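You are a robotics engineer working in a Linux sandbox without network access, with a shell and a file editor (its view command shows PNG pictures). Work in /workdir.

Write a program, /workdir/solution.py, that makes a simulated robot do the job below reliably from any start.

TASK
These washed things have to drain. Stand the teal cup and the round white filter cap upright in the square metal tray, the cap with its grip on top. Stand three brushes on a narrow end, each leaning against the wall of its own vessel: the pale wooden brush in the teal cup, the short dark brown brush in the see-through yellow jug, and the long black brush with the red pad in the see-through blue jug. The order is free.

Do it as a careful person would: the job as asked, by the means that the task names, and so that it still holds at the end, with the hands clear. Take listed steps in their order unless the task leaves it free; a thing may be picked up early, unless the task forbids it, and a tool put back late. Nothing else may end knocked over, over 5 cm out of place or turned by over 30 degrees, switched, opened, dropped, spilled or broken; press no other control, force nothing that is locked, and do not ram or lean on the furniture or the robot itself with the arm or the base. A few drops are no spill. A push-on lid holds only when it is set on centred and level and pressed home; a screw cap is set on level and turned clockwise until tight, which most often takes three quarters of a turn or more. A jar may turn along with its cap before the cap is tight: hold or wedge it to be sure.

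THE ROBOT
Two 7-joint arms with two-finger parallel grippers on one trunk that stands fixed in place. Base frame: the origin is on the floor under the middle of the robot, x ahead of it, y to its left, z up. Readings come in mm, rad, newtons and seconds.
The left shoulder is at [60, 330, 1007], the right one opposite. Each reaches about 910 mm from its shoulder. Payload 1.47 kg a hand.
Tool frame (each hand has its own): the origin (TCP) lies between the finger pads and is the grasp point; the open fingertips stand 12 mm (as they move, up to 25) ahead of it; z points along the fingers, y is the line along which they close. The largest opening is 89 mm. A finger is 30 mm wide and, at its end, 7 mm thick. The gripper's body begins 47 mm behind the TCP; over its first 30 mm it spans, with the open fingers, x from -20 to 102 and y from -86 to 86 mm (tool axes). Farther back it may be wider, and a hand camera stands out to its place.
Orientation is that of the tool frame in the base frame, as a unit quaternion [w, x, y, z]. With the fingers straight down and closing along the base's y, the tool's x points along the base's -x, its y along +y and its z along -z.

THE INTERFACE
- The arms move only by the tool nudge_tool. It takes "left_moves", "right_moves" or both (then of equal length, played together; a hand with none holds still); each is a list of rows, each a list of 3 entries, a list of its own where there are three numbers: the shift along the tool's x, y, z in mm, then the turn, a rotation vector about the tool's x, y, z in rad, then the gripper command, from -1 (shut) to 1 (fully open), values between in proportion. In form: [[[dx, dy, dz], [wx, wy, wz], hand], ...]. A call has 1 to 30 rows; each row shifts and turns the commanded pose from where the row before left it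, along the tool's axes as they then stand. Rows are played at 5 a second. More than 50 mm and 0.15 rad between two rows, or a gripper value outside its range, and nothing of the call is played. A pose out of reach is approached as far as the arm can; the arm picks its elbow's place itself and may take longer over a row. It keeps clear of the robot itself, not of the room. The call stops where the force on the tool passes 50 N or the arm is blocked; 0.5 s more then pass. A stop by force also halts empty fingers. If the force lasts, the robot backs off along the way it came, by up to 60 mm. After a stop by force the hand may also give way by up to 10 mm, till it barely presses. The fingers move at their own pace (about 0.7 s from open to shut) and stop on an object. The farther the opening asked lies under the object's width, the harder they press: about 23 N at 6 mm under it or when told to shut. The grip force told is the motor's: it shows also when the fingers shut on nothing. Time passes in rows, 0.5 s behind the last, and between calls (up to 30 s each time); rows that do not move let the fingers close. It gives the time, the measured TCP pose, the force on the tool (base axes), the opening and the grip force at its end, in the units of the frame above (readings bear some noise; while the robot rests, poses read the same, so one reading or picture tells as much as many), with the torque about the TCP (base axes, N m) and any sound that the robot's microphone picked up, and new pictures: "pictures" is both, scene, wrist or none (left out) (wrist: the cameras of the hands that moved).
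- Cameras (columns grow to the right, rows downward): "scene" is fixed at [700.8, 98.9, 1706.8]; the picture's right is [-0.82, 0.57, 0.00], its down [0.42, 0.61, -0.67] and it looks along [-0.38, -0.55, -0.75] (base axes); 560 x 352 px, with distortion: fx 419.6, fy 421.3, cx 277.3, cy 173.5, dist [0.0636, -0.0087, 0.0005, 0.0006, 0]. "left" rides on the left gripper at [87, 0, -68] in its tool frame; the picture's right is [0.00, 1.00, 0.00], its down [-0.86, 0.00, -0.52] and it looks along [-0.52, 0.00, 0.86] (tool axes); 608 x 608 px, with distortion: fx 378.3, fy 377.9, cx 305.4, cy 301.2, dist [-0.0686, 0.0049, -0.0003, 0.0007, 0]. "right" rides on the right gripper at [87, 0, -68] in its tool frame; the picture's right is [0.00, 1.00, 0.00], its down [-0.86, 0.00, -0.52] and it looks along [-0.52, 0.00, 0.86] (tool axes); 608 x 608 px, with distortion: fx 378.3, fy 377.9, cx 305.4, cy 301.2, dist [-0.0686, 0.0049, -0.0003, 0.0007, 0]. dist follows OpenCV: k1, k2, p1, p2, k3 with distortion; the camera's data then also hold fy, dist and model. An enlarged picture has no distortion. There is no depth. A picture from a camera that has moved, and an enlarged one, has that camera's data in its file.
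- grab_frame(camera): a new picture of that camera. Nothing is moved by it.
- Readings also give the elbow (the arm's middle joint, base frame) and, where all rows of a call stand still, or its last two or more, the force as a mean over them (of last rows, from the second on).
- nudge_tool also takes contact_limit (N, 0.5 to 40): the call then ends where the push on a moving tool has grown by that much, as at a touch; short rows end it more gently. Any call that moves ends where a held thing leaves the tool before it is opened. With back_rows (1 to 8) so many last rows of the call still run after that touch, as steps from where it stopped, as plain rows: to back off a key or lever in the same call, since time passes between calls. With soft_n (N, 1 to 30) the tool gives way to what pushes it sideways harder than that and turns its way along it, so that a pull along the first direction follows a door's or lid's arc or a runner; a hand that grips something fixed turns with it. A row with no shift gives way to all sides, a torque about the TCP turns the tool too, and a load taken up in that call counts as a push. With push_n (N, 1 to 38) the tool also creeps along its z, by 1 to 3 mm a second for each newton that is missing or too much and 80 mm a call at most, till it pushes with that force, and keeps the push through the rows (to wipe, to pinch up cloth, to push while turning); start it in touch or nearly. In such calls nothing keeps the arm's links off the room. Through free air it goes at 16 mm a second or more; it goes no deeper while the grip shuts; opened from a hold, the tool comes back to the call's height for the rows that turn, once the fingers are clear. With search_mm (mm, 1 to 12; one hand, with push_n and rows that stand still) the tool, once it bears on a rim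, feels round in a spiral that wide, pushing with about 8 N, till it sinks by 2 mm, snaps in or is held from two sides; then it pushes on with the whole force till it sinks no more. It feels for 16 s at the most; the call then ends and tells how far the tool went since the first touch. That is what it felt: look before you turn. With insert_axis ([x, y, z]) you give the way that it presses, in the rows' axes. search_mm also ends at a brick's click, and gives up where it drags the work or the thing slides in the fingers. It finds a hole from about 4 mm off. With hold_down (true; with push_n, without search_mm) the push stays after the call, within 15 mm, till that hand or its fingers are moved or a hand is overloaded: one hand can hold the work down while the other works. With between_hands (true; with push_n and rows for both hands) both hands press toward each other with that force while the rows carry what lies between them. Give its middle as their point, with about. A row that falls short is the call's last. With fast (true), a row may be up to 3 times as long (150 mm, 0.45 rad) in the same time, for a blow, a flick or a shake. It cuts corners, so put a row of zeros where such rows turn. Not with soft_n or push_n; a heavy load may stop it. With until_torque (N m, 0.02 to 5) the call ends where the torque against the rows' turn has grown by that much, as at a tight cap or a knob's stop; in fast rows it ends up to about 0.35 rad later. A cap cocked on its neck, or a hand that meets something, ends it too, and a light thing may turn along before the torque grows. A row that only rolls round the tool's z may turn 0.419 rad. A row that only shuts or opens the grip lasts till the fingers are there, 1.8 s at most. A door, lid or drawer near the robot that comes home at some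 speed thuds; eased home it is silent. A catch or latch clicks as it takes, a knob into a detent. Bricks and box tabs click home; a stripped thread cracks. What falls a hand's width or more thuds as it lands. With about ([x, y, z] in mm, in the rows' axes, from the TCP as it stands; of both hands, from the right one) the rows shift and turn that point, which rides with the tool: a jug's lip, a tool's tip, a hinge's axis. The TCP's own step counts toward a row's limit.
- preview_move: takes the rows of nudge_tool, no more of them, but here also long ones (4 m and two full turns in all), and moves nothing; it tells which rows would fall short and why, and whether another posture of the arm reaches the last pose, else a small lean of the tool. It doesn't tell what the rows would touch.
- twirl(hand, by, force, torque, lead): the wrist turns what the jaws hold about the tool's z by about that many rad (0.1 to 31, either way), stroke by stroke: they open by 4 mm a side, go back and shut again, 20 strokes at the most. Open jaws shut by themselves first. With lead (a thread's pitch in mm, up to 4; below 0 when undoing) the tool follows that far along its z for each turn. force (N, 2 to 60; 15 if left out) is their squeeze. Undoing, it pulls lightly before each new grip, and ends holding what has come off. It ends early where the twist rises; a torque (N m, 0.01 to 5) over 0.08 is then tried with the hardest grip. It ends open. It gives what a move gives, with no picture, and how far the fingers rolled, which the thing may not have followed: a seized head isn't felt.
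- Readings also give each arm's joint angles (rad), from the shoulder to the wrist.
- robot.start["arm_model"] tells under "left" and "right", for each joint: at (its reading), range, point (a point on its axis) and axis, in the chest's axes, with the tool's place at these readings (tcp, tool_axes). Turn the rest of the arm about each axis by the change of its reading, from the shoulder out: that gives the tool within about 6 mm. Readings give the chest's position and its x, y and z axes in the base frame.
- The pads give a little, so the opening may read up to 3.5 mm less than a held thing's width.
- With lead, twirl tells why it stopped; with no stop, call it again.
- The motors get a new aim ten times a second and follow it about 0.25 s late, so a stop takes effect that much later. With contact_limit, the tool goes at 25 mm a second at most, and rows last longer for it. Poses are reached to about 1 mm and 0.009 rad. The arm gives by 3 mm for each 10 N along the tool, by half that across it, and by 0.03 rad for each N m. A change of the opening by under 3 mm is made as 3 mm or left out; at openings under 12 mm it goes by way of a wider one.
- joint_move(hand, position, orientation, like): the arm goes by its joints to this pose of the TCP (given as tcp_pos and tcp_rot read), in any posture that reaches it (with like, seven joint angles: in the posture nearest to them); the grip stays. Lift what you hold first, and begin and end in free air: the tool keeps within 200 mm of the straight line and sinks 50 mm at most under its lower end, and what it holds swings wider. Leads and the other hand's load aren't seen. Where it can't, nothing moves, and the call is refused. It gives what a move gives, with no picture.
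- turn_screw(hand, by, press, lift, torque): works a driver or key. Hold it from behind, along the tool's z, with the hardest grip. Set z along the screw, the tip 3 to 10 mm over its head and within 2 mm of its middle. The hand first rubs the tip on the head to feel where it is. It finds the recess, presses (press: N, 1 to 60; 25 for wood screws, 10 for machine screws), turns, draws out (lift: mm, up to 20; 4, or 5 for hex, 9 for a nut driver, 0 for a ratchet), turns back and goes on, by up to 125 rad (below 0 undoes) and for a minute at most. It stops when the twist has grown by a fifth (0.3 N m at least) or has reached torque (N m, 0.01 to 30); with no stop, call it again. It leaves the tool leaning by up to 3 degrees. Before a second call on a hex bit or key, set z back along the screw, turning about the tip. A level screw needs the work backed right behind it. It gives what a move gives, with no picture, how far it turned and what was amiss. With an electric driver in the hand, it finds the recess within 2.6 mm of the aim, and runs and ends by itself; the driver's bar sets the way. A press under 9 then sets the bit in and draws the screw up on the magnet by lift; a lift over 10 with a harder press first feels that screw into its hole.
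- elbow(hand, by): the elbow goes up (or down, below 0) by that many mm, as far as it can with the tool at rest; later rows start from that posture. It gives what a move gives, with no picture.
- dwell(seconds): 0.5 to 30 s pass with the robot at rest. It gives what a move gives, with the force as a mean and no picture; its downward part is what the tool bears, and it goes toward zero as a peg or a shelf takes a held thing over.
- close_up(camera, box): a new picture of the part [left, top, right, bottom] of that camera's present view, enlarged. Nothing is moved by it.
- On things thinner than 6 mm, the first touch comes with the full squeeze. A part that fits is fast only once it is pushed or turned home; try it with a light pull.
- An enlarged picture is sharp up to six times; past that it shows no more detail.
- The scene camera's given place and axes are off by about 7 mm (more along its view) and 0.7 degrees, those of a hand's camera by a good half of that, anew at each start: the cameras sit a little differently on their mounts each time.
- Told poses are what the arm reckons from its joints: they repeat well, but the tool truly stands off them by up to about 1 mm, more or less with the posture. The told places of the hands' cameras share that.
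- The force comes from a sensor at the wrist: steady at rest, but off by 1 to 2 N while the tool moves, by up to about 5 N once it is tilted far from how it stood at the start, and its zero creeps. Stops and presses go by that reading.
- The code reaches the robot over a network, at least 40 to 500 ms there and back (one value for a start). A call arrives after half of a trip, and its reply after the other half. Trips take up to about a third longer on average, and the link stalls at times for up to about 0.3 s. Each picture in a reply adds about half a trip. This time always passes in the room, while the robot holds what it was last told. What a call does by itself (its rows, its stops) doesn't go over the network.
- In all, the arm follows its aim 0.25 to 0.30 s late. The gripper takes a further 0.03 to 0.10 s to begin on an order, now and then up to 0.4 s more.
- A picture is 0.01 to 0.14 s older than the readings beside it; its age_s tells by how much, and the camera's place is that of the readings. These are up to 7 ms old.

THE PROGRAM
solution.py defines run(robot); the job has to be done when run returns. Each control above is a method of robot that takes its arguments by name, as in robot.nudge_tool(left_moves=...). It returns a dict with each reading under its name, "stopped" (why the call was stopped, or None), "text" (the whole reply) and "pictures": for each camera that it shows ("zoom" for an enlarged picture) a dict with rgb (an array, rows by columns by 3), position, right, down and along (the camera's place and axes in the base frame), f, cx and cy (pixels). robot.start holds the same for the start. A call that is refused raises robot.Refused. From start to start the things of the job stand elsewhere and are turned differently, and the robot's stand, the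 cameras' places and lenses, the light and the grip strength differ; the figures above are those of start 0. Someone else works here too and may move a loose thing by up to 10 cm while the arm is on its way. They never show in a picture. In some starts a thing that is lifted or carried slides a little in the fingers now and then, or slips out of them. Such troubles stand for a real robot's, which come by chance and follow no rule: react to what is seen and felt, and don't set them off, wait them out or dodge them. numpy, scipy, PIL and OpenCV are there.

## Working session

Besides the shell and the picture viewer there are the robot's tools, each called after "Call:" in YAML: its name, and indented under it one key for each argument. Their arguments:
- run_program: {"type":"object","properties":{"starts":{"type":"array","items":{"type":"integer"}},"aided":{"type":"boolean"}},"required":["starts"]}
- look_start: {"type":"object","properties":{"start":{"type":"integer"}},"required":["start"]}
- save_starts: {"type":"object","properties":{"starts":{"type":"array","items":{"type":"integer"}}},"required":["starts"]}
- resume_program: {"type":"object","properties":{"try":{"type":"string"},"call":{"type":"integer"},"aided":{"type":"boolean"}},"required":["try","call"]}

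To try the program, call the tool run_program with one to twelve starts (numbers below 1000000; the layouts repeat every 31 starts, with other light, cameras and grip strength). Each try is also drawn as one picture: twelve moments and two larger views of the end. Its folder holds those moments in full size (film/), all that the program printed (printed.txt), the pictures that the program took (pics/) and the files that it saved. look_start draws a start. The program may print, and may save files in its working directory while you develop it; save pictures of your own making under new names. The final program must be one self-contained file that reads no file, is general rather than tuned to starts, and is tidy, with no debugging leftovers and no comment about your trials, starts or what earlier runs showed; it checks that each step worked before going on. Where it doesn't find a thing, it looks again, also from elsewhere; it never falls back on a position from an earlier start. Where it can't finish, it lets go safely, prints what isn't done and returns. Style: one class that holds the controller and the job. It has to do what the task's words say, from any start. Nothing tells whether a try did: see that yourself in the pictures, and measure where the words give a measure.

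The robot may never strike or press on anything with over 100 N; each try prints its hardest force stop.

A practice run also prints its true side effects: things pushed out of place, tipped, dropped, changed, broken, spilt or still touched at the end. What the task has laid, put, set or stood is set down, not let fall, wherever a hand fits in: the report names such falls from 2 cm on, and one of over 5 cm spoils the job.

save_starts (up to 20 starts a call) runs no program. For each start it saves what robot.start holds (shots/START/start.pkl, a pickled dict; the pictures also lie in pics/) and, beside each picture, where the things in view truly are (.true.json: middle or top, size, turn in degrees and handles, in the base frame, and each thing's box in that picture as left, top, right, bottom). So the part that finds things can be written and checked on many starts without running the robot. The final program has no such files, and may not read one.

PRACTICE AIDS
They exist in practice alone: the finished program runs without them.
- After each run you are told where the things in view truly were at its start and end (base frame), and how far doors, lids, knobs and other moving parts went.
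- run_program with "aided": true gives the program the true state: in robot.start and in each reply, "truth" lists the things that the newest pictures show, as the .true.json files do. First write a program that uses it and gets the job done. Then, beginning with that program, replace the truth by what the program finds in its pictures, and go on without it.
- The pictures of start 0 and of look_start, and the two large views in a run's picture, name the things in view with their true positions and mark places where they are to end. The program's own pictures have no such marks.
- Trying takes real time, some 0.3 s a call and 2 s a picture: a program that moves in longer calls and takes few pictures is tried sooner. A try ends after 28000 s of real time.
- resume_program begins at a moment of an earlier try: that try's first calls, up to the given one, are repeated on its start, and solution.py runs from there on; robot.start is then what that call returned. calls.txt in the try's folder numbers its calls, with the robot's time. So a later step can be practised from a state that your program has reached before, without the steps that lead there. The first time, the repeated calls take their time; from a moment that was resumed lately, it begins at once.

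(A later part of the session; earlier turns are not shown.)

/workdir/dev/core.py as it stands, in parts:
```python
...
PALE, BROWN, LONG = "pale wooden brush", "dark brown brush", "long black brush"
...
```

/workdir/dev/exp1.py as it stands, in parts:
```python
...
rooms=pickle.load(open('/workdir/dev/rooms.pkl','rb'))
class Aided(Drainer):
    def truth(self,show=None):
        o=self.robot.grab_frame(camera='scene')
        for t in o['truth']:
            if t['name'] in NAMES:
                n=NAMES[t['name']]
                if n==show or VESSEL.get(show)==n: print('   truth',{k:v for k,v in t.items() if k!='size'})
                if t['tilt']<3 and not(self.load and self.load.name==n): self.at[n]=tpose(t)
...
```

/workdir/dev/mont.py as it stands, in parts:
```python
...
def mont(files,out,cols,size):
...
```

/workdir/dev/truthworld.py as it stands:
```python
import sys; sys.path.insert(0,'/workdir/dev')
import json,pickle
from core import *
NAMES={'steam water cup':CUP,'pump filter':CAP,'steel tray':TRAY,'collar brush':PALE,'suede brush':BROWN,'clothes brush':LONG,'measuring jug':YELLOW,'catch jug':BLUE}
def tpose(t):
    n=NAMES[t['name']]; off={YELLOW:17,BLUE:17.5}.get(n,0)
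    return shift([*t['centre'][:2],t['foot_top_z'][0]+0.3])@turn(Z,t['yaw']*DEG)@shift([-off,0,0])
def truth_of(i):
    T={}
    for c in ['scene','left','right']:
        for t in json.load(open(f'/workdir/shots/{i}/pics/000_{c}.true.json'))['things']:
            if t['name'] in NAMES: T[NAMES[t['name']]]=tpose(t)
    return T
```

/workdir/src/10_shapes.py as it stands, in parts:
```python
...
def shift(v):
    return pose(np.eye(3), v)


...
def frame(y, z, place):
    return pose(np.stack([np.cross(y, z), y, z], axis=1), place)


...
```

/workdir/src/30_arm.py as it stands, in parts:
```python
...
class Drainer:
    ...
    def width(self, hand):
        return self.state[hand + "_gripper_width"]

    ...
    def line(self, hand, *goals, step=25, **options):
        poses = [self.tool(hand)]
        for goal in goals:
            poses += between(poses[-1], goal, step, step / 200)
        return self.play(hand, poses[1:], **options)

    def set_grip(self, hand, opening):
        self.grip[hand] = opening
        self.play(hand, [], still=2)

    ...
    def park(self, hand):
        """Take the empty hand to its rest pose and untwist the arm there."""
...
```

```bash
cd /workdir; cat dev/vis0.py; cat dev/dims.py; cat dev/kin.py; cat dev/exp2.py; cat solution.py; cat dev/mont.py dev/crop.py; cat dev/rooms.py
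```

```text
import numpy as np, cv2, pickle, sys
from types import SimpleNamespace as NS
from scipy.spatial import ConvexHull
from scipy.spatial.transform import Rotation as Rot
from kin import pose, unit
def ring(hx,hy,r,z,cx=0,n=6):
    a=np.linspace(0,np.pi/2,n); q=np.c_[hx-r+r*np.cos(a),hy-r+r*np.sin(a)]
    xy=np.vstack([q,q[::-1]*[-1,1],-q,q[::-1]*[1,-1]])
    return np.c_[xy+[cx,0],np.full(len(xy),z)]
def disc(r,z): return ring(r,r,r,z,n=9)
def block(hx,hy,r,z0,z1,e,cx=0,e0=None):
    e0=e if e0 is None else e0
    return np.vstack([ring(hx-k*d,hy-k*d,max(r-k*d,.1),z+s*m*d,cx) for z,s,d in((z0,1,e0),(z1,-1,e)) for k,m in((0,1),(.29,.29),(1,0))])
def rod(a,b,r):
    a,b=np.array(a,float),np.array(b,float); u=unit(np.cross(b-a,[0,1,0])); t=np.linspace(0,2*np.pi,12,endpoint=False)[:,None]
    c=r*(np.cos(t)*u+np.sin(t)*[0,1,0]); return np.vstack([a+c,b+c])
def part(v,kind='solid',colour=None):
    return NS(v=v,kind=kind,colour=colour,eq=None if kind=='line' else np.unique(ConvexHull(v).equations.round(3),axis=0))
def mkview(pic,cam):
    im=pic['rgb']; f=pic['f']
    if 'dist' in pic:
        K=np.array([[f,0,pic['cx']],[0,pic['fy'],pic['cy']],[0,0,1]]); K2=K.copy(); K2[1,1]=f
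        im=cv2.undistort(im,K,np.array(pic['dist']),None,K2)
    L=np.log(cv2.GaussianBlur(im.astype('f4'),(0,0),0.8)+20)
    R=Rot.from_matrix(np.stack([pic['right'],pic['down'],pic['along']],1)).as_matrix()
    return NS(cam=cam,T0=pose(R,pic['position']),f=f,c=np.array([pic['cx'],pic['cy']]),rgb=im,L=L)
def twist(x): return pose(Rot.from_rotvec(x[3:]).as_matrix(),x[:3])
def app(T,X): return X@T[:3,:3].T+T[:3,3]
def inv(T): return pose(T[:3,:3].T,-T[:3,:3].T@T[:3,3])
def hidden(parts,eye,X):
    h=np.zeros(len(X),bool)
    for p in parts:
        if p.eq is None: continue
        s=X@p.eq[:,:3].T+p.eq[:,3]+0.7; d=(eye-X)@p.eq[:,:3].T
        t=-s/np.where(abs(d)<1e-9,1e-9,d)
        tin=np.where(d<0,t,-9).max(1); to=np.where(d>0,t,9); tout=to.min(1)
        k=(tin<tout)&(tout>0)&(tin<1)
        if p.kind=='hollow': k&=~((tin<0)&(p.eq[to.argmin(1),2]>0.99))
        h|=k
    return h
def outline(parts,T,V,step):
    M=inv(V.T)@T; out=[]
    for i,p in enumerate(parts):
        Xc=app(M,p.v)
        if Xc[:,2].min()<20: continue
        uv=Xc[:,:2]/Xc[:,2:]*Xc[:,2].mean()
        k=cv2.convexHull(uv.astype('f4'),returnPoints=False)[:,0]; k2=np.roll(k,-1)
        e=uv[k2]-uv[k]; l=np.hypot(*e.T)+1e-9; cs=np.r_[0,np.cumsum(l)]
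        s=np.arange(step/2,cs[-1],step); j=np.searchsorted(cs,s)-1; w=((s-cs[j])/l[j])[:,None]
        n=e[j][:,::-1]*[1,-1]/l[j,None]
        out.append((p.v[k[j]]*(1-w)+p.v[k2[j]]*w,n,np.full(len(s),i),k[j],k2[j],w))
    if not out: return None
    X,n,i,k,k2,w=[np.concatenate(a) for a in zip(*out)]
    Xc=app(M,X); uv=V.f*Xc[:,:2]/Xc[:,2:]+V.c
    ok=~hidden(parts,inv(M)[:3,3],X)&(uv>6).all(1)&(uv<np.array(V.rgb.shape[1::-1])-6).all(1)
    return NS(X=X[ok],n=n[ok],i=i[ok],uv=uv[ok],Xc=Xc[ok],k=k[ok],k2=k2[ok],w=w[ok])
def edges(V,o,reach):
    px=V.f/o.Xc[:,2].mean(); R=int(max(3,reach*px)); s=np.arange(-R-1,R+2)
    P=0
    for t in(-1.5,0,1.5):
        m=(o.uv[:,None]+s[None,:,None]*o.n[:,None]+t*(o.n[:,::-1]*[1,-1])[:,None]).astype('f4')
        P=P+cv2.remap(V.L,m[...,0],m[...,1],cv2.INTER_LINEAR,borderMode=cv2.BORDER_REPLICATE)/3
    g=np.linalg.norm(P[:,2:]-P[:,:-2],axis=2); s=s[1:-1]
    sc=np.sqrt(g)*np.exp(-.5*(s/R)**2); sc[:,1:-1]*=(g[:,1:-1]>=g[:,2:])&(g[:,1:-1]>=g[:,:-2]); sc[:,[0,-1]]=0
    j=np.clip(sc.argmax(1),1,len(s)-2); r=np.arange(len(j)); a,b,c=g[r,j-1],g[r,j],g[r,j+1]
    return s[j]+np.clip(.5*(c-a)/(2*b-a-c+1e-6),-1,1), b**2/(b**2+.06**2)*(sc.max(1)>0), px
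import sys; sys.path.insert(0,'/workdir/dev')
from vis0 import *; from mont import mont
import json
def brush(L): return (dict(hx=L/2,hy=18,r=8,z0=20,z1=42,e=4,e0=2,bx=L/2-7,by=13),lambda hx,hy,r,z0,z1,e,e0,bx,by:[part(block(hx,hy,r,z0,z1,e,0,e0)),part(np.vstack([ring(bx,by,1,0),ring(bx,by,1,21)]))])
def jug(rt,rb,h,hx,z0,z1): return (dict(rt=rt,rb=rb,hx=hx,hx0=hx,z0=z0,z1=z1,hr=5,fl=3,ri=rb-2.5),lambda rt,rb,hx,hx0,z0,z1,hr,fl,ri:[part(np.vstack([disc(rb,0),disc(rt,h)]),'line'),part(disc(rt,h),'line'),part(disc(ri,fl),'line'),
   part(rod([hx0,0,z0+5],[hx,0,z1-5],hr)),part(rod([rt-2,0,z1],[hx-5,0,z1],hr)),part(rod([rb+2,0,z0],[hx0-5,0,z0],hr))])
M={'collar brush':brush(120),'suede brush':brush(100),
 'pump filter':(dict(r=29,h=16,e=1.5,fx=26,fy=6,fh=38,fe=2),lambda r,h,e,fx,fy,fh,fe:[part(block(r,r,r,0,h,e)),part(disc(r-.3*e,h-.3*e),'line'),part(block(fx,fy,2,h-1,fh,fe,0,.1))]),
 'steam water cup':(dict(bx=60,by=35,br=12,tx=67,ty=42,tr=14,w=3.5,h=66),lambda bx,by,br,tx,ty,tr,w,h:[part(np.vstack([ring(bx,by,br,0,n=3),ring(tx,ty,tr,h,n=3)]),'hollow'),part(ring(tx-w,ty-w,tr-w,h,n=3),'line')]),
 'steel tray':(dict(b=97,br=16,t=100,tr=18,h=45),lambda b,br,t,tr,h:[part(np.vstack([ring(b,b,br,0),ring(t,t,tr,h)]),'hollow'),part(ring(t-1,t-1,tr-1,h),'line')]),
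 'clothes brush':(dict(x0=-122.5,x1=8,hy=30,r=10,h=18,e=3,x2=122.5,ny=12,nh=18,nr=6,p0=-112,p1=-4,py=24,ph=21,xn=27),lambda x0,x1,hy,r,h,e,x2,ny,nh,nr,p0,p1,py,ph,xn:[part(np.vstack([block((x1-x0)/2,hy,r,0,h,e,(x0+x1)/2),block(3,ny,3,0,h,e,xn-3)])),part(block((x2-15)/2,ny,nr,0,nh,e,(x2+15)/2)),part(ring((p1-p0)/2,py,.5,ph,(p0+p1)/2),'line')]),
 'measuring jug':jug(44,37,100,74,28,84),'catch jug':jug(49.5,42,115,80,30,98)}
V=[]
for r in('005','006'):
    log=pickle.load(open(f'/workdir/runs/{r}_start13/log.pkl','rb'))
    if r=='005': truth={t['name']:t for t in log[0]['truth']}; V+=[mkview(p,c) for c,p in log[0]['pictures'].items()]
    for k,l in enumerate(log[1:]):
        for c,p in l['pictures'].items():
            if c!='zoom': cam=c
            if r=='005' and c=='zoom' or r=='006' and k in(7,8,9,14): V.append(mkview(p,cam)); V[-1].zoom=c=='zoom'
import glob
for f in sorted(glob.glob('/workdir/runs/004_start13/pics/*zoom.json')):
    p=json.load(open(f)); p['rgb']=cv2.imread(f[:-4]+'png')[:,:,::-1]; V.append(mkview(p,'scene')); V[-1].zoom=True
names=list(M); x0=[];sig=[]; idx={}
def add(k,v,s): idx[k]=slice(len(x0),len(x0)+len(v)); x0.extend(v); sig.extend(s)
for c in('scene','left','right'): add(c,[0]*6,[7]*3+[.012]*3 if c=='scene' else [4]*3+[.007]*3)
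for n in names:
    t=truth[n]; a=np.radians(t['yaw']); c=np.array(t['centre'][:2],float); sp=.3
    if 'jug' in n: c-=np.array([np.cos(a),np.sin(a)])*(16 if n[0]=='m' else 17); sp=5
    if n=='clothes brush': a+=0
    add(n,[*c,a],[sp,sp,.006]); add(n+'d',list(M[n][0].values()),[4]*len(M[n][0]))
add('z',[904.4],[.3])
x0=np.array(x0,float); sig=np.array(sig); x=x0.copy()
def TT(n,x): p=x[idx[n]]; return pose(Rot.from_euler('z',p[2]).as_matrix(),[p[0],p[1],x[idx['z']][0]])
for it,reach in enumerate([12,10,8,6,5,4,3,3,2.5,2,2,1.5,1.5,1.5]):
    H=np.diag(1/sig**2); b=(x0-x)/sig**2
    if it<3:
        for n in names: H[idx[n+'d'],idx[n+'d']]+=np.eye(len(M[n][0]))*1e3
    for v in V: v.T=v.T0@twist(x[idx[v.cam]])
    for n in names:
        d=x[idx[n+'d']]; P=M[n][1](*d); Pd=[M[n][1](*(d+.1*e)) for e in np.eye(len(d))]; T=TT(n,x)
        for v in V:
            o=outline(P,T,v,2.5)
            if o is None or len(o.X)<20: continue
            if 'brush' in n and n!='clothes brush' and it<6: pass
            r,w,px=edges(v,o,reach); s=max(.7,.4*px); w=w/(1+(r/max(s,reach*px/3))**2)**2/s**2*.2
            g=v.f/o.Xc[:,2:]*np.c_[o.n,-(o.n*o.Xc[:,:2]).sum(1)/o.Xc[:,2]]; G=g@v.T[:3,:3].T
            J=np.zeros((len(r),len(x))); J[:,idx[v.cam]]=np.c_[-g,np.cross(g,o.Xc)]
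            J[:,idx[n]]=np.c_[G[:,:2],np.cross(o.X@T[:3,:3].T,G)[:,2]]; J[:,idx['z']]=G[:,2:]
            off=np.cumsum([0]+[len(p.v) for p in P])[o.i]
            for k,Q in enumerate(Pd):
                vv=np.vstack([p.v for p in Q]); X=vv[off+o.k]*(1-o.w)+vv[off+o.k2]*o.w
                J[:,idx[n+'d'].start+k]=(((X-o.X)/.1)@T[:3,:3].T*G).sum(1)
            H+=J.T@(J*w[:,None]); b+=J.T@(w*r)
    x+=np.linalg.solve(H,b)
for c in('scene','left','right'): print(c,np.round(x[idx[c]]*[1,1,1,57,57,57],2))
for n in names: print(n,np.round((x[idx[n]]-x0[idx[n]])*[1,1,57],1),{k:round(float(v),1) for k,v in zip(M[n][0],x[idx[n+'d']])})
ims=[]
for v in V:
    im=(255*(v.rgb[:,:,::-1]/255.)**.7).astype('u1').copy(); v.T=v.T0@twist(x[idx[v.cam]])
    for n in names:
        o=outline(M[n][1](*x[idx[n+'d']]),TT(n,x),v,2.5)
        if o is not None:
            for p in o.uv: cv2.circle(im,tuple(np.round(p).astype(int)),1,(0,0,255),-1)
    ims.append(im)
mont([ims[i] for i in(3,5,7,9,11,13,15,17,25)],'/workdir/viz/a.png',3,500)
import numpy as np
from scipy.spatial.transform import Rotation as Rot
def unit(v): 
    v=np.asarray(v,float); return v/np.linalg.norm(v,axis=-1,keepdims=True)
def pose(R,p):
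    T=np.eye(4); T[:3,:3]=R; T[:3,3]=p; return T
def q2R(q): return Rot.from_quat([q[1],q[2],q[3],q[0]]).as_matrix()
def R2q(R): x,y,z,w=Rot.from_matrix(R).as_quat(); return [float(w),float(x),float(y),float(z)]
def tcp(o,h): return pose(q2R(o[h+'_tcp_rot']),o[h+'_tcp_pos'])
class Arm:
    def __init__(s,start,h):
        m=start['arm_model'][h]; C=np.array(start['chest axes']).T; c=np.array(start['chest position'])
        s.at=np.array(m['at']); s.lo,s.hi=np.array(m['range']).T
        s.pt=np.array(m['point'])@C.T+c; s.ax=unit(np.array(m['axis'])@C.T)
        s.T0=pose(Rot.from_matrix(C@np.array(m['tool_axes']).T).as_matrix(),C@np.array(m['tcp'])+c)
        s.K=np.array([np.cross(np.eye(3),a) for a in s.ax]); s.K2=s.K@s.K
    def fk(s,q):
        q=np.atleast_2d(q); n=len(q); R=np.tile(np.eye(3),(n,1,1)); t=np.zeros((n,3)); P=[];A=[]
        for j in range(7):
            P.append(R@s.pt[j]+t); A.append(R@s.ax[j])
            d=(q[:,j]-s.at[j])[:,None,None]
            R=R@(np.eye(3)+np.sin(d)*s.K[j]+(1-np.cos(d))*s.K2[j]); t=P[-1]-R@s.pt[j]
        T=np.tile(np.eye(4),(n,1,1)); T[:,:3,:3]=R@s.T0[:3,:3]; T[:,:3,3]=R@s.T0[:3,3]+t
        return T,np.stack(P,1),np.stack(A,1)
    def ik(s,G,q,iters=60):
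        G=G.reshape(-1,4,4); q=np.broadcast_to(q,(len(G),7)).copy()
        for _ in range(iters):
            T,P,A=s.fk(q)
            e=np.hstack([(G[:,:3,3]-T[:,:3,3])/300,Rot.from_matrix(G[:,:3,:3]@T[:,:3,:3].transpose(0,2,1)).as_rotvec()])
            J=np.concatenate([np.cross(A,T[:,None,:3,3]-P)/300,A],2)
            dq=(J@np.linalg.solve(J.transpose(0,2,1)@J+0.003*np.eye(6),e[...,None]))[...,0]
            dq*=np.minimum(1,0.4/(np.abs(dq).max(1,keepdims=True)+1e-9))
            q=np.clip(q+dq,s.lo+0.03,s.hi-0.03)
        return q,np.linalg.norm(e,axis=1)*300
def rows(T0,T1,g,step=45,turn=0.14):
    rv=Rot.from_matrix(T0[:3,:3].T@T1[:3,:3]).as_rotvec(); d=T1[:3,3]-T0[:3,3]
    n=int(max(1,np.ceil(np.linalg.norm(d)/step),np.ceil(np.linalg.norm(rv)/turn)))
    return [[((T0[:3,:3]@Rot.from_rotvec(rv*i/n).as_matrix()).T@d/n).tolist(),(rv/n).tolist(),g] for i in range(n)]
CAMP=np.array([87,0,-68.]); CAMR=np.array([[0,1,0],[-0.856,0,-0.517],[-0.517,0,0.856]]).T
def look(target,dist,az,el,roll=0):
    """tool pose whose camera looks at target along azimuth az, el below level; camera side of the hand toward the target's far side"""
    az,el=np.radians(az),np.radians(el)
    f=np.array([np.cos(az)*np.cos(el),np.sin(az)*np.cos(el),-np.sin(el)])
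    r=np.array([np.sin(az),-np.cos(az),0]); d=np.cross(f,r)
    Rc=np.stack([r,d,f],1)@Rot.from_rotvec([0,0,np.radians(roll)]).as_matrix()
    R=Rot.from_matrix(Rc@CAMR.T).as_matrix()
    return pose(R,np.array(target)-f*dist-R@CAMP)
from exp1 import *
class E2(Aided):
    def get(self,n):
        return [t for t in self.robot.grab_frame(camera='scene')['truth'] if NAMES.get(t['name'])==n][0]
    def take(self,n,h,pick):
        for _ in range(3):
            t=min(self.takings(n,h),key=pick); self.grip[h]=t.opening; old=self.at[n]
            self.travel(h,t.tools[0],t.postures[0]); self.truth()
            if apart(old,self.at[n])[0]<3: break
            print('moved',n,old[:3,3],self.at[n][:3,3])
        self.line(h,t.tools[1],step=12,still=2); self.set_grip(h,0); self.say('shut',h)
        self.load=Record(name=n,hand=h,pose=inverse(self.tool(h))@self.at.pop(n)); self.line(h,shift(70*Z)@t.tools[1],step=15,still=3); self.say('lifted',h); return t
    def job(self,i):
        self.state0=self.state; self.truth(); self.room=rooms[i]; self.table=self.at[TRAY][2,3]
        for h in HANDS: self.park(h)
        h='right'; self.one(CUP) if 0 else None
        t=self.take(CUP,h,lambda t:t.cost); print(self.get(CUP))
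        p=self.placing(CUP,h,[Record(tool=t.grasp.tool,width=3.5,posture=self.joints(h),cost=0)],self.seats(CUP))
        self.travel(h,p.tools[0],p.postures[0]); print(self.get(CUP)); self.line(h,p.tools[1]); self.line(h,shift(-6*Z)@p.tools[2],step=1,contact_limit=3); print(self.get(CUP))
        self.set_grip(h,14); self.load=None; self.line(h,p.tools[3]); print(self.get(CUP)); self.truth()
        self.grip[h]=85
        G=lambda x:self.at[LONG]@frame(Y,-Z,[x,0,28])
        self.go(h,shift(70*Z)@G(40)); self.truth()
        for x in (30,45,60,75,90,105):
            self.line(h,G(x)); self.set_grip(h,0); print('long',x,self.width(h),self.get(LONG)['yaw']); self.set_grip(h,85)
        self.line(h,shift(70*Z)@G(105)); self.park(h)
        for n,h,spot,az in((BROWN,'left',[540,200],0),(PALE,'right',[540,-380],-30)):
            t=self.take(n,h,lambda t:t.cost+abs(np.arccos(-t.tools[1][2,2])/DEG-45)/3)
            k=0 if t.grasp.tool[0,3]>0 else np.pi
            toward=carry(turn(Z,az*DEG),X); H=self.load.pose
            def stood(lean,lift):
                T=turn(np.cross(Z,toward),lean*DEG)@frame(np.cross(-toward,Z),-toward,0)@turn(Z,k)
                return shift([*spot,self.table+lift-carry(T,MODELS[n].points)[:,2].min()])@T
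            self.go(h,stood(10,60)@inverse(H)); err=0
            for lean in (8,10,12,14,16,18,-10,-14,-18):
                self.line(h,stood(lean+err,8)@inverse(H),step=10); self.line(h,stood(lean+err,-8)@inverse(H),step=1,contact_limit=3)
                a=self.get(n); self.set_grip(h,48); self.robot.dwell(seconds=1); b=self.get(n)
                sg=lambda t:(90-t['tilt'])*np.sign(np.cos((t['yaw']-az)*DEG)*(1 if k==0 else -1)+1e-9)
                print(n,'lean',lean,'held',sg(a),a['centre'],a['foot_top_z'],'free',sg(b),b['centre'],b['foot_top_z'])
                if b['tilt']<55: break
                self.set_grip(h,0); err+=sg(a)-sg(b)
                self.line(h,shift(10*Z)@self.tool(h))
            self.set_grip(h,60); self.load=None; self.line(h,shift(80*Z)@self.tool(h)); self.park(h)
import sys; sys.path.insert(0,'/workdir/dev')
import os; os.environ['OMP_NUM_THREADS']='1'; os.environ['OPENBLAS_NUM_THREADS']='1'
from exp2 import *
def run(robot):
    sys.stdout=open('log.txt','w',buffering=1); E2(robot).job(int(os.getcwd().split('start')[-1]))
import sys,cv2,numpy as np
def mont(files,out,cols,size):
    ims=[]
    for f in files:
        im=cv2.imread(f) if isinstance(f,str) else f
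        sc=size/max(im.shape[:2]); im=cv2.resize(im,None,fx=sc,fy=sc,interpolation=cv2.INTER_AREA if sc<1 else cv2.INTER_CUBIC)
        if isinstance(f,str): cv2.putText(im,f.split('/')[-1][:-4],(4,16),0,0.5,(0,255,0),1)
        ims.append(im)
    H=max(i.shape[0] for i in ims); W=max(i.shape[1] for i in ims)
    ims=[cv2.copyMakeBorder(i,0,H-i.shape[0],0,W-i.shape[1],0) for i in ims]
    while len(ims)%cols: ims.append(np.zeros_like(ims[0]))
    cv2.imwrite(out,np.vstack([np.hstack(ims[i:i+cols]) for i in range(0,len(ims),cols)]))
if __name__=='__main__': mont(sys.argv[4:],sys.argv[1],int(sys.argv[2]),int(sys.argv[3]))
import sys,cv2,glob; sys.path.insert(0,'/workdir/dev')
from mont import mont
fs=sorted(glob.glob(sys.argv[1]+'/pics/*scene.png'))[int(sys.argv[2]):int(sys.argv[3])]
l,t,r,b=map(int,sys.argv[4:8]); ims=[]
for f in fs:
    im=cv2.resize(cv2.imread(f)[t:b,l:r],None,fx=2,fy=2); cv2.putText(im,f[-13:-10],(4,16),0,.5,(0,255,0),1); ims.append(im)
mont(ims,'/workdir/viz/a.png',4,2*(r-l))
# room pose for each saved start from the blue/pink bottles in the scene picture (development aid)
from truthworld import *
import vis0
from scipy.optimize import minimize
out={}
for i in range(40):
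    s=pickle.load(open(f'/workdir/shots/{i}/start.pkl','rb')); T=truth_of(i)
    V=vis0.mkview(s['pictures']['scene'],'scene'); L=V.L
    a=L[...,0]-L[...,1]; b=L[...,2]-L[...,1]; a-=np.median(a); b-=np.median(b)
    blue=cv2.GaussianBlur(((a<-.3)&(b>.2)).astype('f4'),(0,0),2); pink=cv2.GaussianBlur(((a>.18)&(b>.0)&(L[...,0]>4.7)).astype('f4'),(0,0),2)
    P=skin(FURNITURE.parts[3].corners,25); Q=(P-[0,0,90])*1.25+[0,0,90]
    z=T[TRAY][2,3]; y0=np.arctan2(T[LONG][1,0],T[LONG][0,0])-np.pi/2
    def f(x):
        C=shift([x[0],x[1],z])@turn(Z,x[2]/200); r=0
        for m,dy in((blue,180),(pink,0)):
            Xc=carry(inverse(V.T0)@C,P+[0,dy,0]); uv=V.f*Xc[:,:2]/Xc[:,2:]+V.c
            k=np.zeros(m.shape,'u1'); cv2.fillConvexPoly(k,cv2.convexHull((uv*16).astype('i4')),255,cv2.LINE_AA,4); r+=((m-.3)*k/255).sum()
        return -r
    x0=np.r_[carry(shift(T[LONG][:3,3])@turn(Z,y0),np.array([420,-80,0.]))[:2],y0*200]
    x=minimize(f,x0,method='Nelder-Mead',options=dict(initial_simplex=x0+np.vstack([np.zeros(3),30*np.eye(3)]),xatol=.5,fatol=.5)).x
    C=out[i]=shift([x[0],x[1],z])@turn(Z,x[2]/200)
    if i%3==0: print(i,np.round([x[0],x[1],x[2]/200/DEG,y0/DEG]),' '.join(f"{n.split()[0][:4]}{np.round((inverse(C)@T[n])[:2,3]).astype(int)}" for n in MODELS))
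pickle.dump(out,open('/workdir/dev/rooms.pkl','wb'))
```

```bash
cd /workdir; python dev/mont.py viz/m_a.png 3 560 shots/1/pics/000_scene.png shots/5/pics/000_scene.png shots/10/pics/000_scene.png shots/15/pics/000_scene.png shots/22/pics/000_scene.png shots/27/pics/000_scene.png; ls viz | head -50; cat shots/1/pics/000_scene.true.json | head -c 2500
```

```text
a.png
b.png
m_a.png
scenes0.png
scenes12.png
scenes24.png
{"time_s": 0.0, "things": [{"name": "clothes brush", "centre": [524.0, -113.0, 901.0], "size": [245.0, 60.0, 21.0], "yaw": 87.0, "tilt": 0, "foot_top_z": [891.0, 912.0], "box": [250, 163, 296, 233]}, {"name": "catch jug", "centre": [798.0, -104.0, 948.0], "size": [142.0, 99.0, 115.0], "yaw": -105.0, "tilt": 0, "foot_top_z": [891.0, 1006.0], "handles": [[781.0, -166.0, 956.0]], "box": [372, 162, 426, 227]}, {"name": "suede brush", "centre": [603.0, 23.0, 912.0], "size": [100.0, 36.0, 42.0], "yaw": -100.0, "tilt": 0, "foot_top_z": [891.0, 933.0], "box": [308, 147, 332, 178]}, {"name": "measuring jug", "centre": [727.0, 83.0, 941.0], "size": [130.0, 88.0, 100.0], "yaw": 30.0, "tilt": 0, "foot_top_z": [891.0, 991.0], "handles": [[777.0, 113.0, 947.0]], "box": [347, 126, 395, 173]}, {"name": "steam water cup", "centre": [633.0, -132.0, 924.0], "size": [134.0, 84.0, 66.0], "yaw": -3.0, "tilt": 0, "foot_top_z": [891.0, 957.0], "box": [290, 175, 352, 226]}, {"name": "steel tray", "centre": [743.0, -319.0, 913.0], "size": [200.0, 200.0, 45.0], "yaw": -3.0, "tilt": 0, "foot_top_z": [891.0, 936.0], "box": [293, 226, 415, 348]}, {"name": "pump filter", "centre": [531.0, -355.0, 910.0], "size": [58.0, 58.0, 38.0], "yaw": 74.0, "tilt": 0, "foot_top_z": [891.0, 929.0], "box": [234, 256, 262, 289]}, {"name": "collar brush", "centre": [544.0, -287.0, 912.0], "size": [120.0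, 36.0, 42.0], "yaw": -3.0, "tilt": 0, "foot_top_z": [891.0, 933.0], "box": [236, 228, 291, 263]}]}
```

View /workdir/viz/m_a.png

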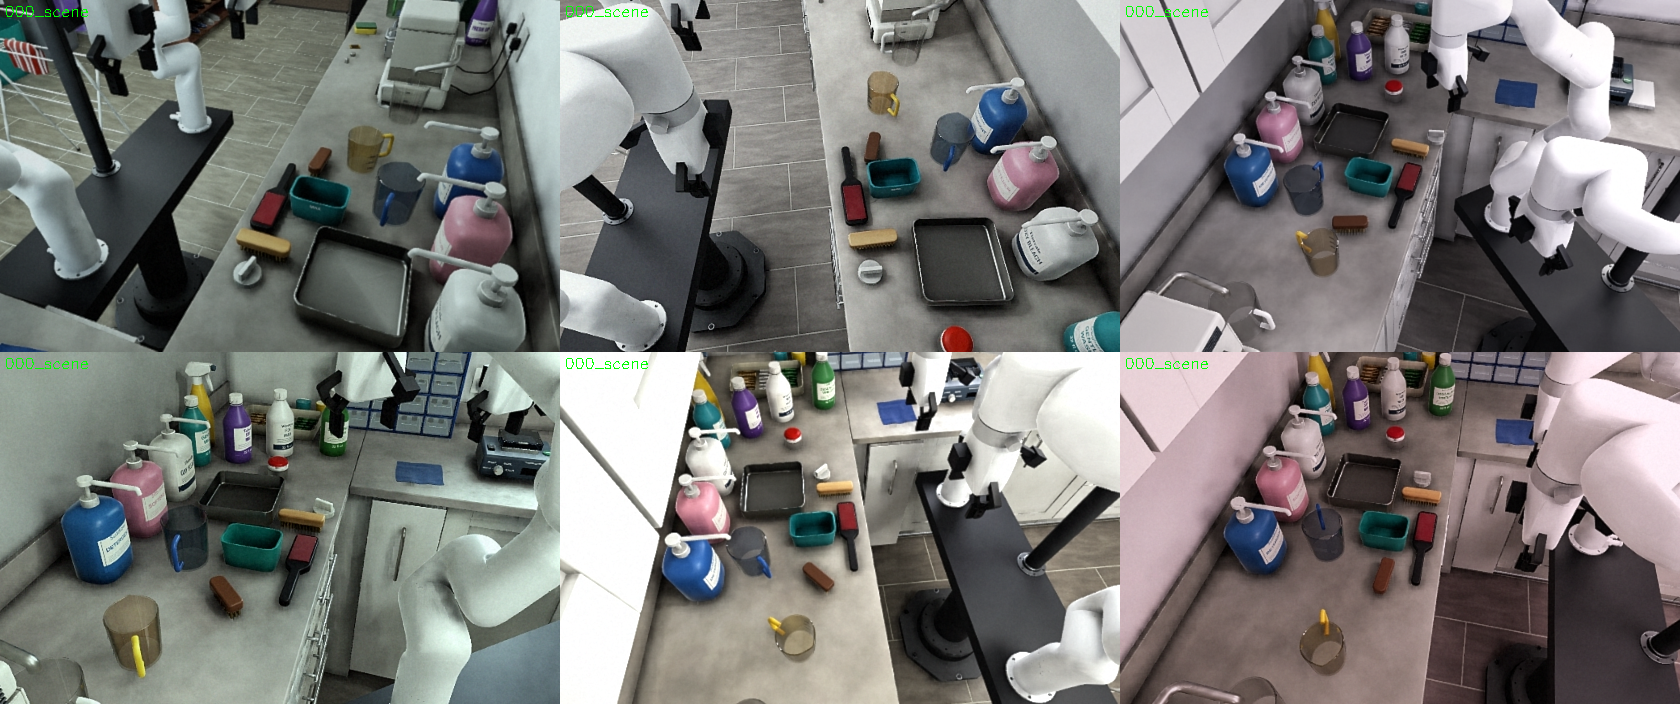

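```bash
cd /workdir/runs/009_start13; ls; grep -v "^{" log.txt | cut -c1-220 | head -30; sed -n 18,50p calls.txt | cut -c1-230
```

```text
calls.txt
film
film.png
log.txt
pics
printed.txt
solution.py
  14.1 shut stop=None p=[618.9, -121.4, 967.9] w=2.6 g=19.9 F=[-0.3, -0.3, 0.1] q=[ 0.2  0.4  0.2  1.5 -0.   1.2  0.4]
  16.3 lifted stop=None p=[620.3, -122.0, 1038.1] w=2.6 g=20.1 F=[-0.3, -0.4, -0.6] q=[ 0.2  0.4  0.2  1.3 -0.   1.4  0.4]
long 30 47.9 89.0
long 45 60.1 89.0
long 60 60.1 88.0
long 75 56.8 89.0
long 90 52.5 88.0
long 105 47.5 88.0
moved dark brown brush [612.   12.  904.3] [620.   25.  904.3]
  74.3 shut stop=None p=[586.8, 35.9, 943.1] w=36.0 g=22.3 F=[0.3, 0.0, 0.2] q=[-0.   0.2  0.5  2.1 -1.4  0.2  1.4]
  76.5 lifted stop=None p=[585.2, 35.0, 1013.9] w=36.0 g=22.9 F=[0.4, 0.0, -0.2] q=[-0.1  0.1  0.6  2.2 -0.8  0.2  0.9]
dark brown brush lean 8 held 8.0 [520.0, 199.0, 954.0] [902.0, 1007.0] free 90.0 [567.0, 200.0, 925.0] [904.0, 946.0]
  111.7 shut stop=None p=[466.8, -215.6, 943.6] w=36.0 g=22.7 F=[0.3, -0.5, -0.2] q=[ 0.1  0.2  0.5  2.  -0.7  1.6  2.4]
  113.9 lifted stop=None p=[467.4, -214.8, 1013.3] w=36.0 g=23.1 F=[-0.1, -0.7, -1.0] q=[ 0.1  0.1  0.5  1.9 -0.7  1.7  2.3]
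pale wooden brush lean 8 held 8.0 [522.0, -370.0, 964.0] [902.0, 1026.0] free 90.0 [570.0, -397.0, 925.0] [904.0, 946.0]
18 27.2 s grab_frame
19 29.9 s nudge_tool
20 29.9 s grab_frame
21 31.4 s nudge_tool
22 33.2 s nudge_tool
23 33.3 s grab_frame
24 36.3 s nudge_tool
25 38.0 s nudge_tool
26 40.0 s nudge_tool
27 40.0 s grab_frame
28 42.1 s nudge_tool
29 43.0 s nudge_tool
30 44.7 s nudge_tool
31 44.8 s grab_frame
32 46.4 s nudge_tool
33 47.4 s nudge_tool
34 48.7 s nudge_tool
35 48.8 s grab_frame
36 50.2 s nudge_tool
37 51.1 s nudge_tool
38 52.5 s nudge_tool
39 52.6 s grab_frame
40 54.0 s nudge_tool
41 54.9 s nudge_tool
42 56.3 s nudge_tool
43 56.4 s grab_frame
44 58.1 s nudge_tool
45 59.5 s nudge_tool
46 63.2 s nudge_tool
47 64.4 s joint_move
48 68.6 s nudge_tool
49 68.6 s grab_frame
50 70.5 s nudge_tool
```

```bash
cd /workdir/runs/009_start13; ls pics | grep png | tr '\n' ' '; cd /workdir; python - <<'E'
import json,glob,cv2,numpy as np,sys
sys.path.insert(0,'dev')
from mont import mont
fs=sorted(glob.glob('runs/009_start13/pics/*scene.png'))
print(len(fs)); 
for f in sorted(glob.glob('runs/009_start13/pics/*true.json'))[:14]:
    t=[t for t in json.load(open(f))['things'] if t['name']=='clothes brush']
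    print(f[-25:],t and (t[0]['centre'],t[0]['yaw'],t[0]['box']))
E
tail -20 runs/009_start13/printed.txt | cut -c1-400
```

```text
000_left.png 000_right.png 000_scene.png 001_scene.png 006_scene.png 011_scene.png 013_scene.png 016_scene.png 019_scene.png 020_scene.png 022_scene.png 025_scene.png 030_scene.png 034_scene.png 038_scene.png 042_scene.png 046_scene.png 054_scene.png 056_scene.png 067_scene.png 070_scene.png 079_scene.png 089_scene.png 092_scene.png 22
```

```bash
cd /workdir; python - <<'E'
import json,glob,cv2,numpy as np,sys
sys.path.insert(0,'dev')
from mont import mont
from truthworld import *
T=truth_of(13)[LONG]; c=json.load(open('runs/009_start13/pics/022_scene.json'))
d=T[:3,3]+[0,0,20]-c['position']; z=d@c['along']; u=int(c['cx']+c['f']*d@c['right']/z); v=int(c['cy']+c['f']*d@c['down']/z); print(u,v)
ims=[]
for k in ['020','022','025','030','034','038','042','046']:
    im=cv2.resize(cv2.imread(f'runs/009_start13/pics/{k}_scene.png')[max(v-60,0):v+60,u-60:u+60],None,fx=3,fy=3,interpolation=cv2.INTER_CUBIC); cv2.putText(im,k,(4,16),0,.5,(0,255,0),1); ims.append(im)
mont(ims,'viz/a.png',4,360)
E
```

```text
273 200
```

View /workdir/viz/a.png

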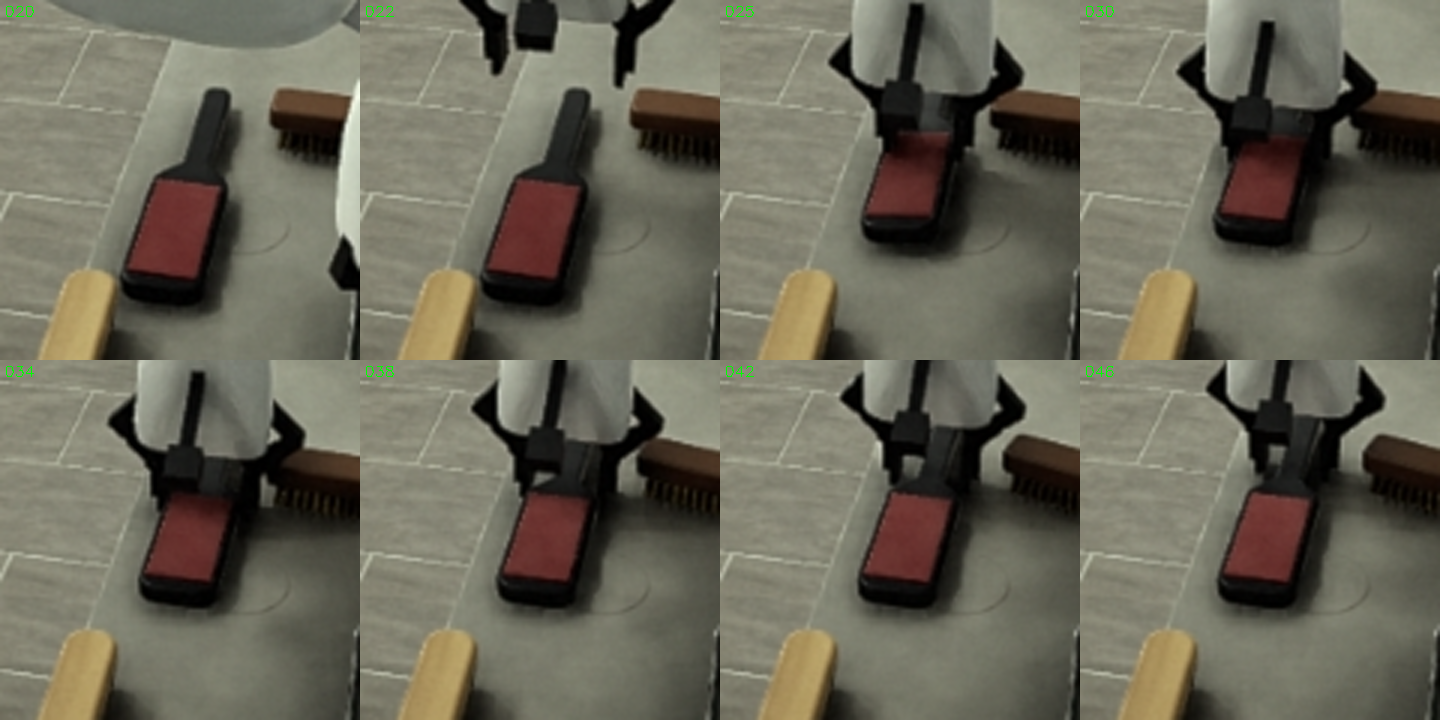

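```bash
cd /workdir; cat > dev/exp3.py <<'E'
from exp1 import *
class E3(Aided):
    def get(self,n):
        return [t for t in self.robot.grab_frame(camera='scene')['truth'] if NAMES.get(t['name'])==n][0]
    def job(self,i):
        self.state0=self.state; self.truth(); self.room=rooms[i]; self.table=self.at[TRAY][2,3]
        for h in HANDS: self.park(h)
        h='right'; self.grip[h]=75
        G=lambda x:self.at[LONG]@frame(Y,-Z,[x,0,27])
        def show(k):
            t=self.get(LONG); print(k,self.width(h),self.state[h+'_grip_force'],self.state[h+'_ft_force'],t['centre'],t['yaw'],self.state['clock'])
        self.go(h,shift(70*Z)@G(110)); self.truth(); show('above')
        for x in (125,110,95,80,65,50,35,20):
            self.truth()
            self.line(h,G(x),still=2); show(f'at {x}'); self.set_grip(h,0); show('  shut'); self.set_grip(h,75); show('  open')
        self.line(h,shift(70*Z)@G(105)); self.park(h)
E
sed -i 's/exp2/exp3/; s/E2/E3/' solution.py; cat solution.py
```

```text
import sys; sys.path.insert(0,'/workdir/dev')
import os; os.environ['OMP_NUM_THREADS']='1'; os.environ['OPENBLAS_NUM_THREADS']='1'
from exp3 import *
def run(robot):
    sys.stdout=open('log.txt','w',buffering=1); E3(robot).job(int(os.getcwd().split('start')[-1]))
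```

Call:
run_program:
  starts: [13]
  aided: true

```text
start 13: the program ran to its end; ended at 51 s after 64 calls; force stops 0; side effects: none; picture: runs/010_start13/film.png
truly, at the start (base frame, mm): clothes brush middle [510.0, -65.0, 915.0], turned 89.0 degrees; catch jug middle [788.0, -56.0, 962.0], turned -116.0 degrees; suede brush middle [612.0, 12.0, 925.0], turned -3.0 degrees; measuring jug middle [675.0, 165.0, 955.0], turned 107.0 degrees; steam water cup middle [620.0, -81.0, 938.0], turned -1.0 degrees; steel tray middle [735.0, -264.0, 927.0], turned -1.0 degrees; pump filter middle [551.0, -308.0, 923.0], turned 106.0 degrees; collar brush middle [468.0, -261.0, 925.0], turned 91.0 degrees
truly, at the end (base frame, mm): clothes brush middle [513.0, -37.0, 915.0], turned 89.0 degrees; catch jug middle [788.0, -56.0, 962.0], turned -116.0 degrees; suede brush middle [616.0, 8.0, 925.0], turned 0.0 degrees; measuring jug middle [675.0, 165.0, 955.0], turned 107.0 degrees; steam water cup middle [620.0, -81.0, 938.0], turned -1.0 degrees; steel tray middle [735.0, -264.0, 927.0], turned -1.0 degrees; pump filter middle [551.0, -308.0, 923.0], turned 106.0 degrees; collar brush middle [468.0, -261.0, 925.0], turned 91.0 degrees
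truly, parts that move: top rag chest drawer slides from 0 (shut) to 475 (open) mm: 0 at the start, 0 to 0 on the way, 0 at the end; detergent pump slides from 0 (shut) to 18 (open) mm: -0 at the start, -0 to -0 on the way, -0 at the end; softener pump slides from 0 (shut) to 18 (open) mm: -0 at the start, -0 to -0 on the way, -0 at the end; second rag chest drawer slides from 0 (shut) to 475 (open) mm: 0 at the start, 0 to 0 on the way, 0 at the end
```

```bash
cd /workdir; cat runs/010*/log.txt
```

```text
above 74.9 0.1 [-0.2, -0.1, 0.1] [510.0, -65.0, 915.0] 89.0 10.6
at 125 74.9 0.0 [-0.1, -0.2, 0.2] [517.0, -35.0, 915.0] 88.0 12.4
  shut 33.3 22.7 [0.1, -0.1, 0.2] [512.0, -36.0, 915.0] 90.0 13.9
  open 74.2 0.0 [-0.1, -0.1, 0.2] [512.0, -36.0, 915.0] 90.0 15.3
at 110 74.2 0.0 [-0.1, -0.4, 0.3] [512.0, -36.0, 915.0] 90.0 16.7
  shut 28.7 23.0 [-0.1, -0.5, 0.2] [513.0, -36.0, 915.0] 90.0 18.6
  open 75.2 0.1 [-0.1, -0.5, 0.2] [513.0, -36.0, 915.0] 90.0 20.1
at 95 75.2 0.0 [-0.4, -0.2, 0.1] [513.0, -36.0, 915.0] 90.0 21.5
  shut 33.3 22.5 [-0.2, -0.2, 0.1] [513.0, -36.0, 915.0] 90.0 22.9
  open 74.2 0.1 [-0.4, -0.2, 0.1] [513.0, -36.0, 915.0] 90.0 24.4
at 80 74.2 0.0 [-0.2, -0.2, 0.1] [513.0, -36.0, 915.0] 90.0 25.7
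  shut 37.6 22.8 [-0.3, -0.1, 0.2] [513.0, -36.0, 915.0] 90.0 27.7
  open 74.9 0.1 [-0.3, -0.2, 0.3] [513.0, -36.0, 915.0] 90.0 29.1
at 65 74.9 0.1 [-0.2, -0.4, 0.3] [513.0, -36.0, 915.0] 90.0 30.5
  shut 41.9 22.7 [-0.5, -0.5, 0.1] [513.0, -37.0, 915.0] 89.0 31.9
  open 75.2 0.1 [-0.3, -0.3, 0.1] [513.0, -37.0, 915.0] 89.0 33.2
at 50 75.2 0.0 [-0.3, -0.3, 0.2] [513.0, -37.0, 915.0] 89.0 34.5
  shut 46.9 22.4 [-0.2, -0.3, 0.1] [513.0, -37.0, 915.0] 90.0 36.0
  open 74.9 0.1 [-0.2, -0.3, 0.2] [513.0, -37.0, 915.0] 90.0 37.5
at 35 74.9 0.1 [-0.2, -0.3, 0.2] [513.0, -37.0, 915.0] 90.0 38.8
  shut 51.2 22.3 [-0.1, -0.4, 0.1] [513.0, -37.0, 915.0] 89.0 40.2
  open 75.2 0.1 [-0.3, -0.3, 0.1] [513.0, -37.0, 915.0] 89.0 41.5
at 20 75.2 0.1 [-0.2, -0.4, 0.3] [513.0, -37.0, 915.0] 89.0 42.8
  shut 55.4 22.9 [-0.1, -0.2, 0.1] [513.0, -37.0, 915.0] 89.0 44.3
  open 74.9 0.1 [-0.3, -0.3, 0.3] [513.0, -37.0, 915.0] 89.0 45.5
```

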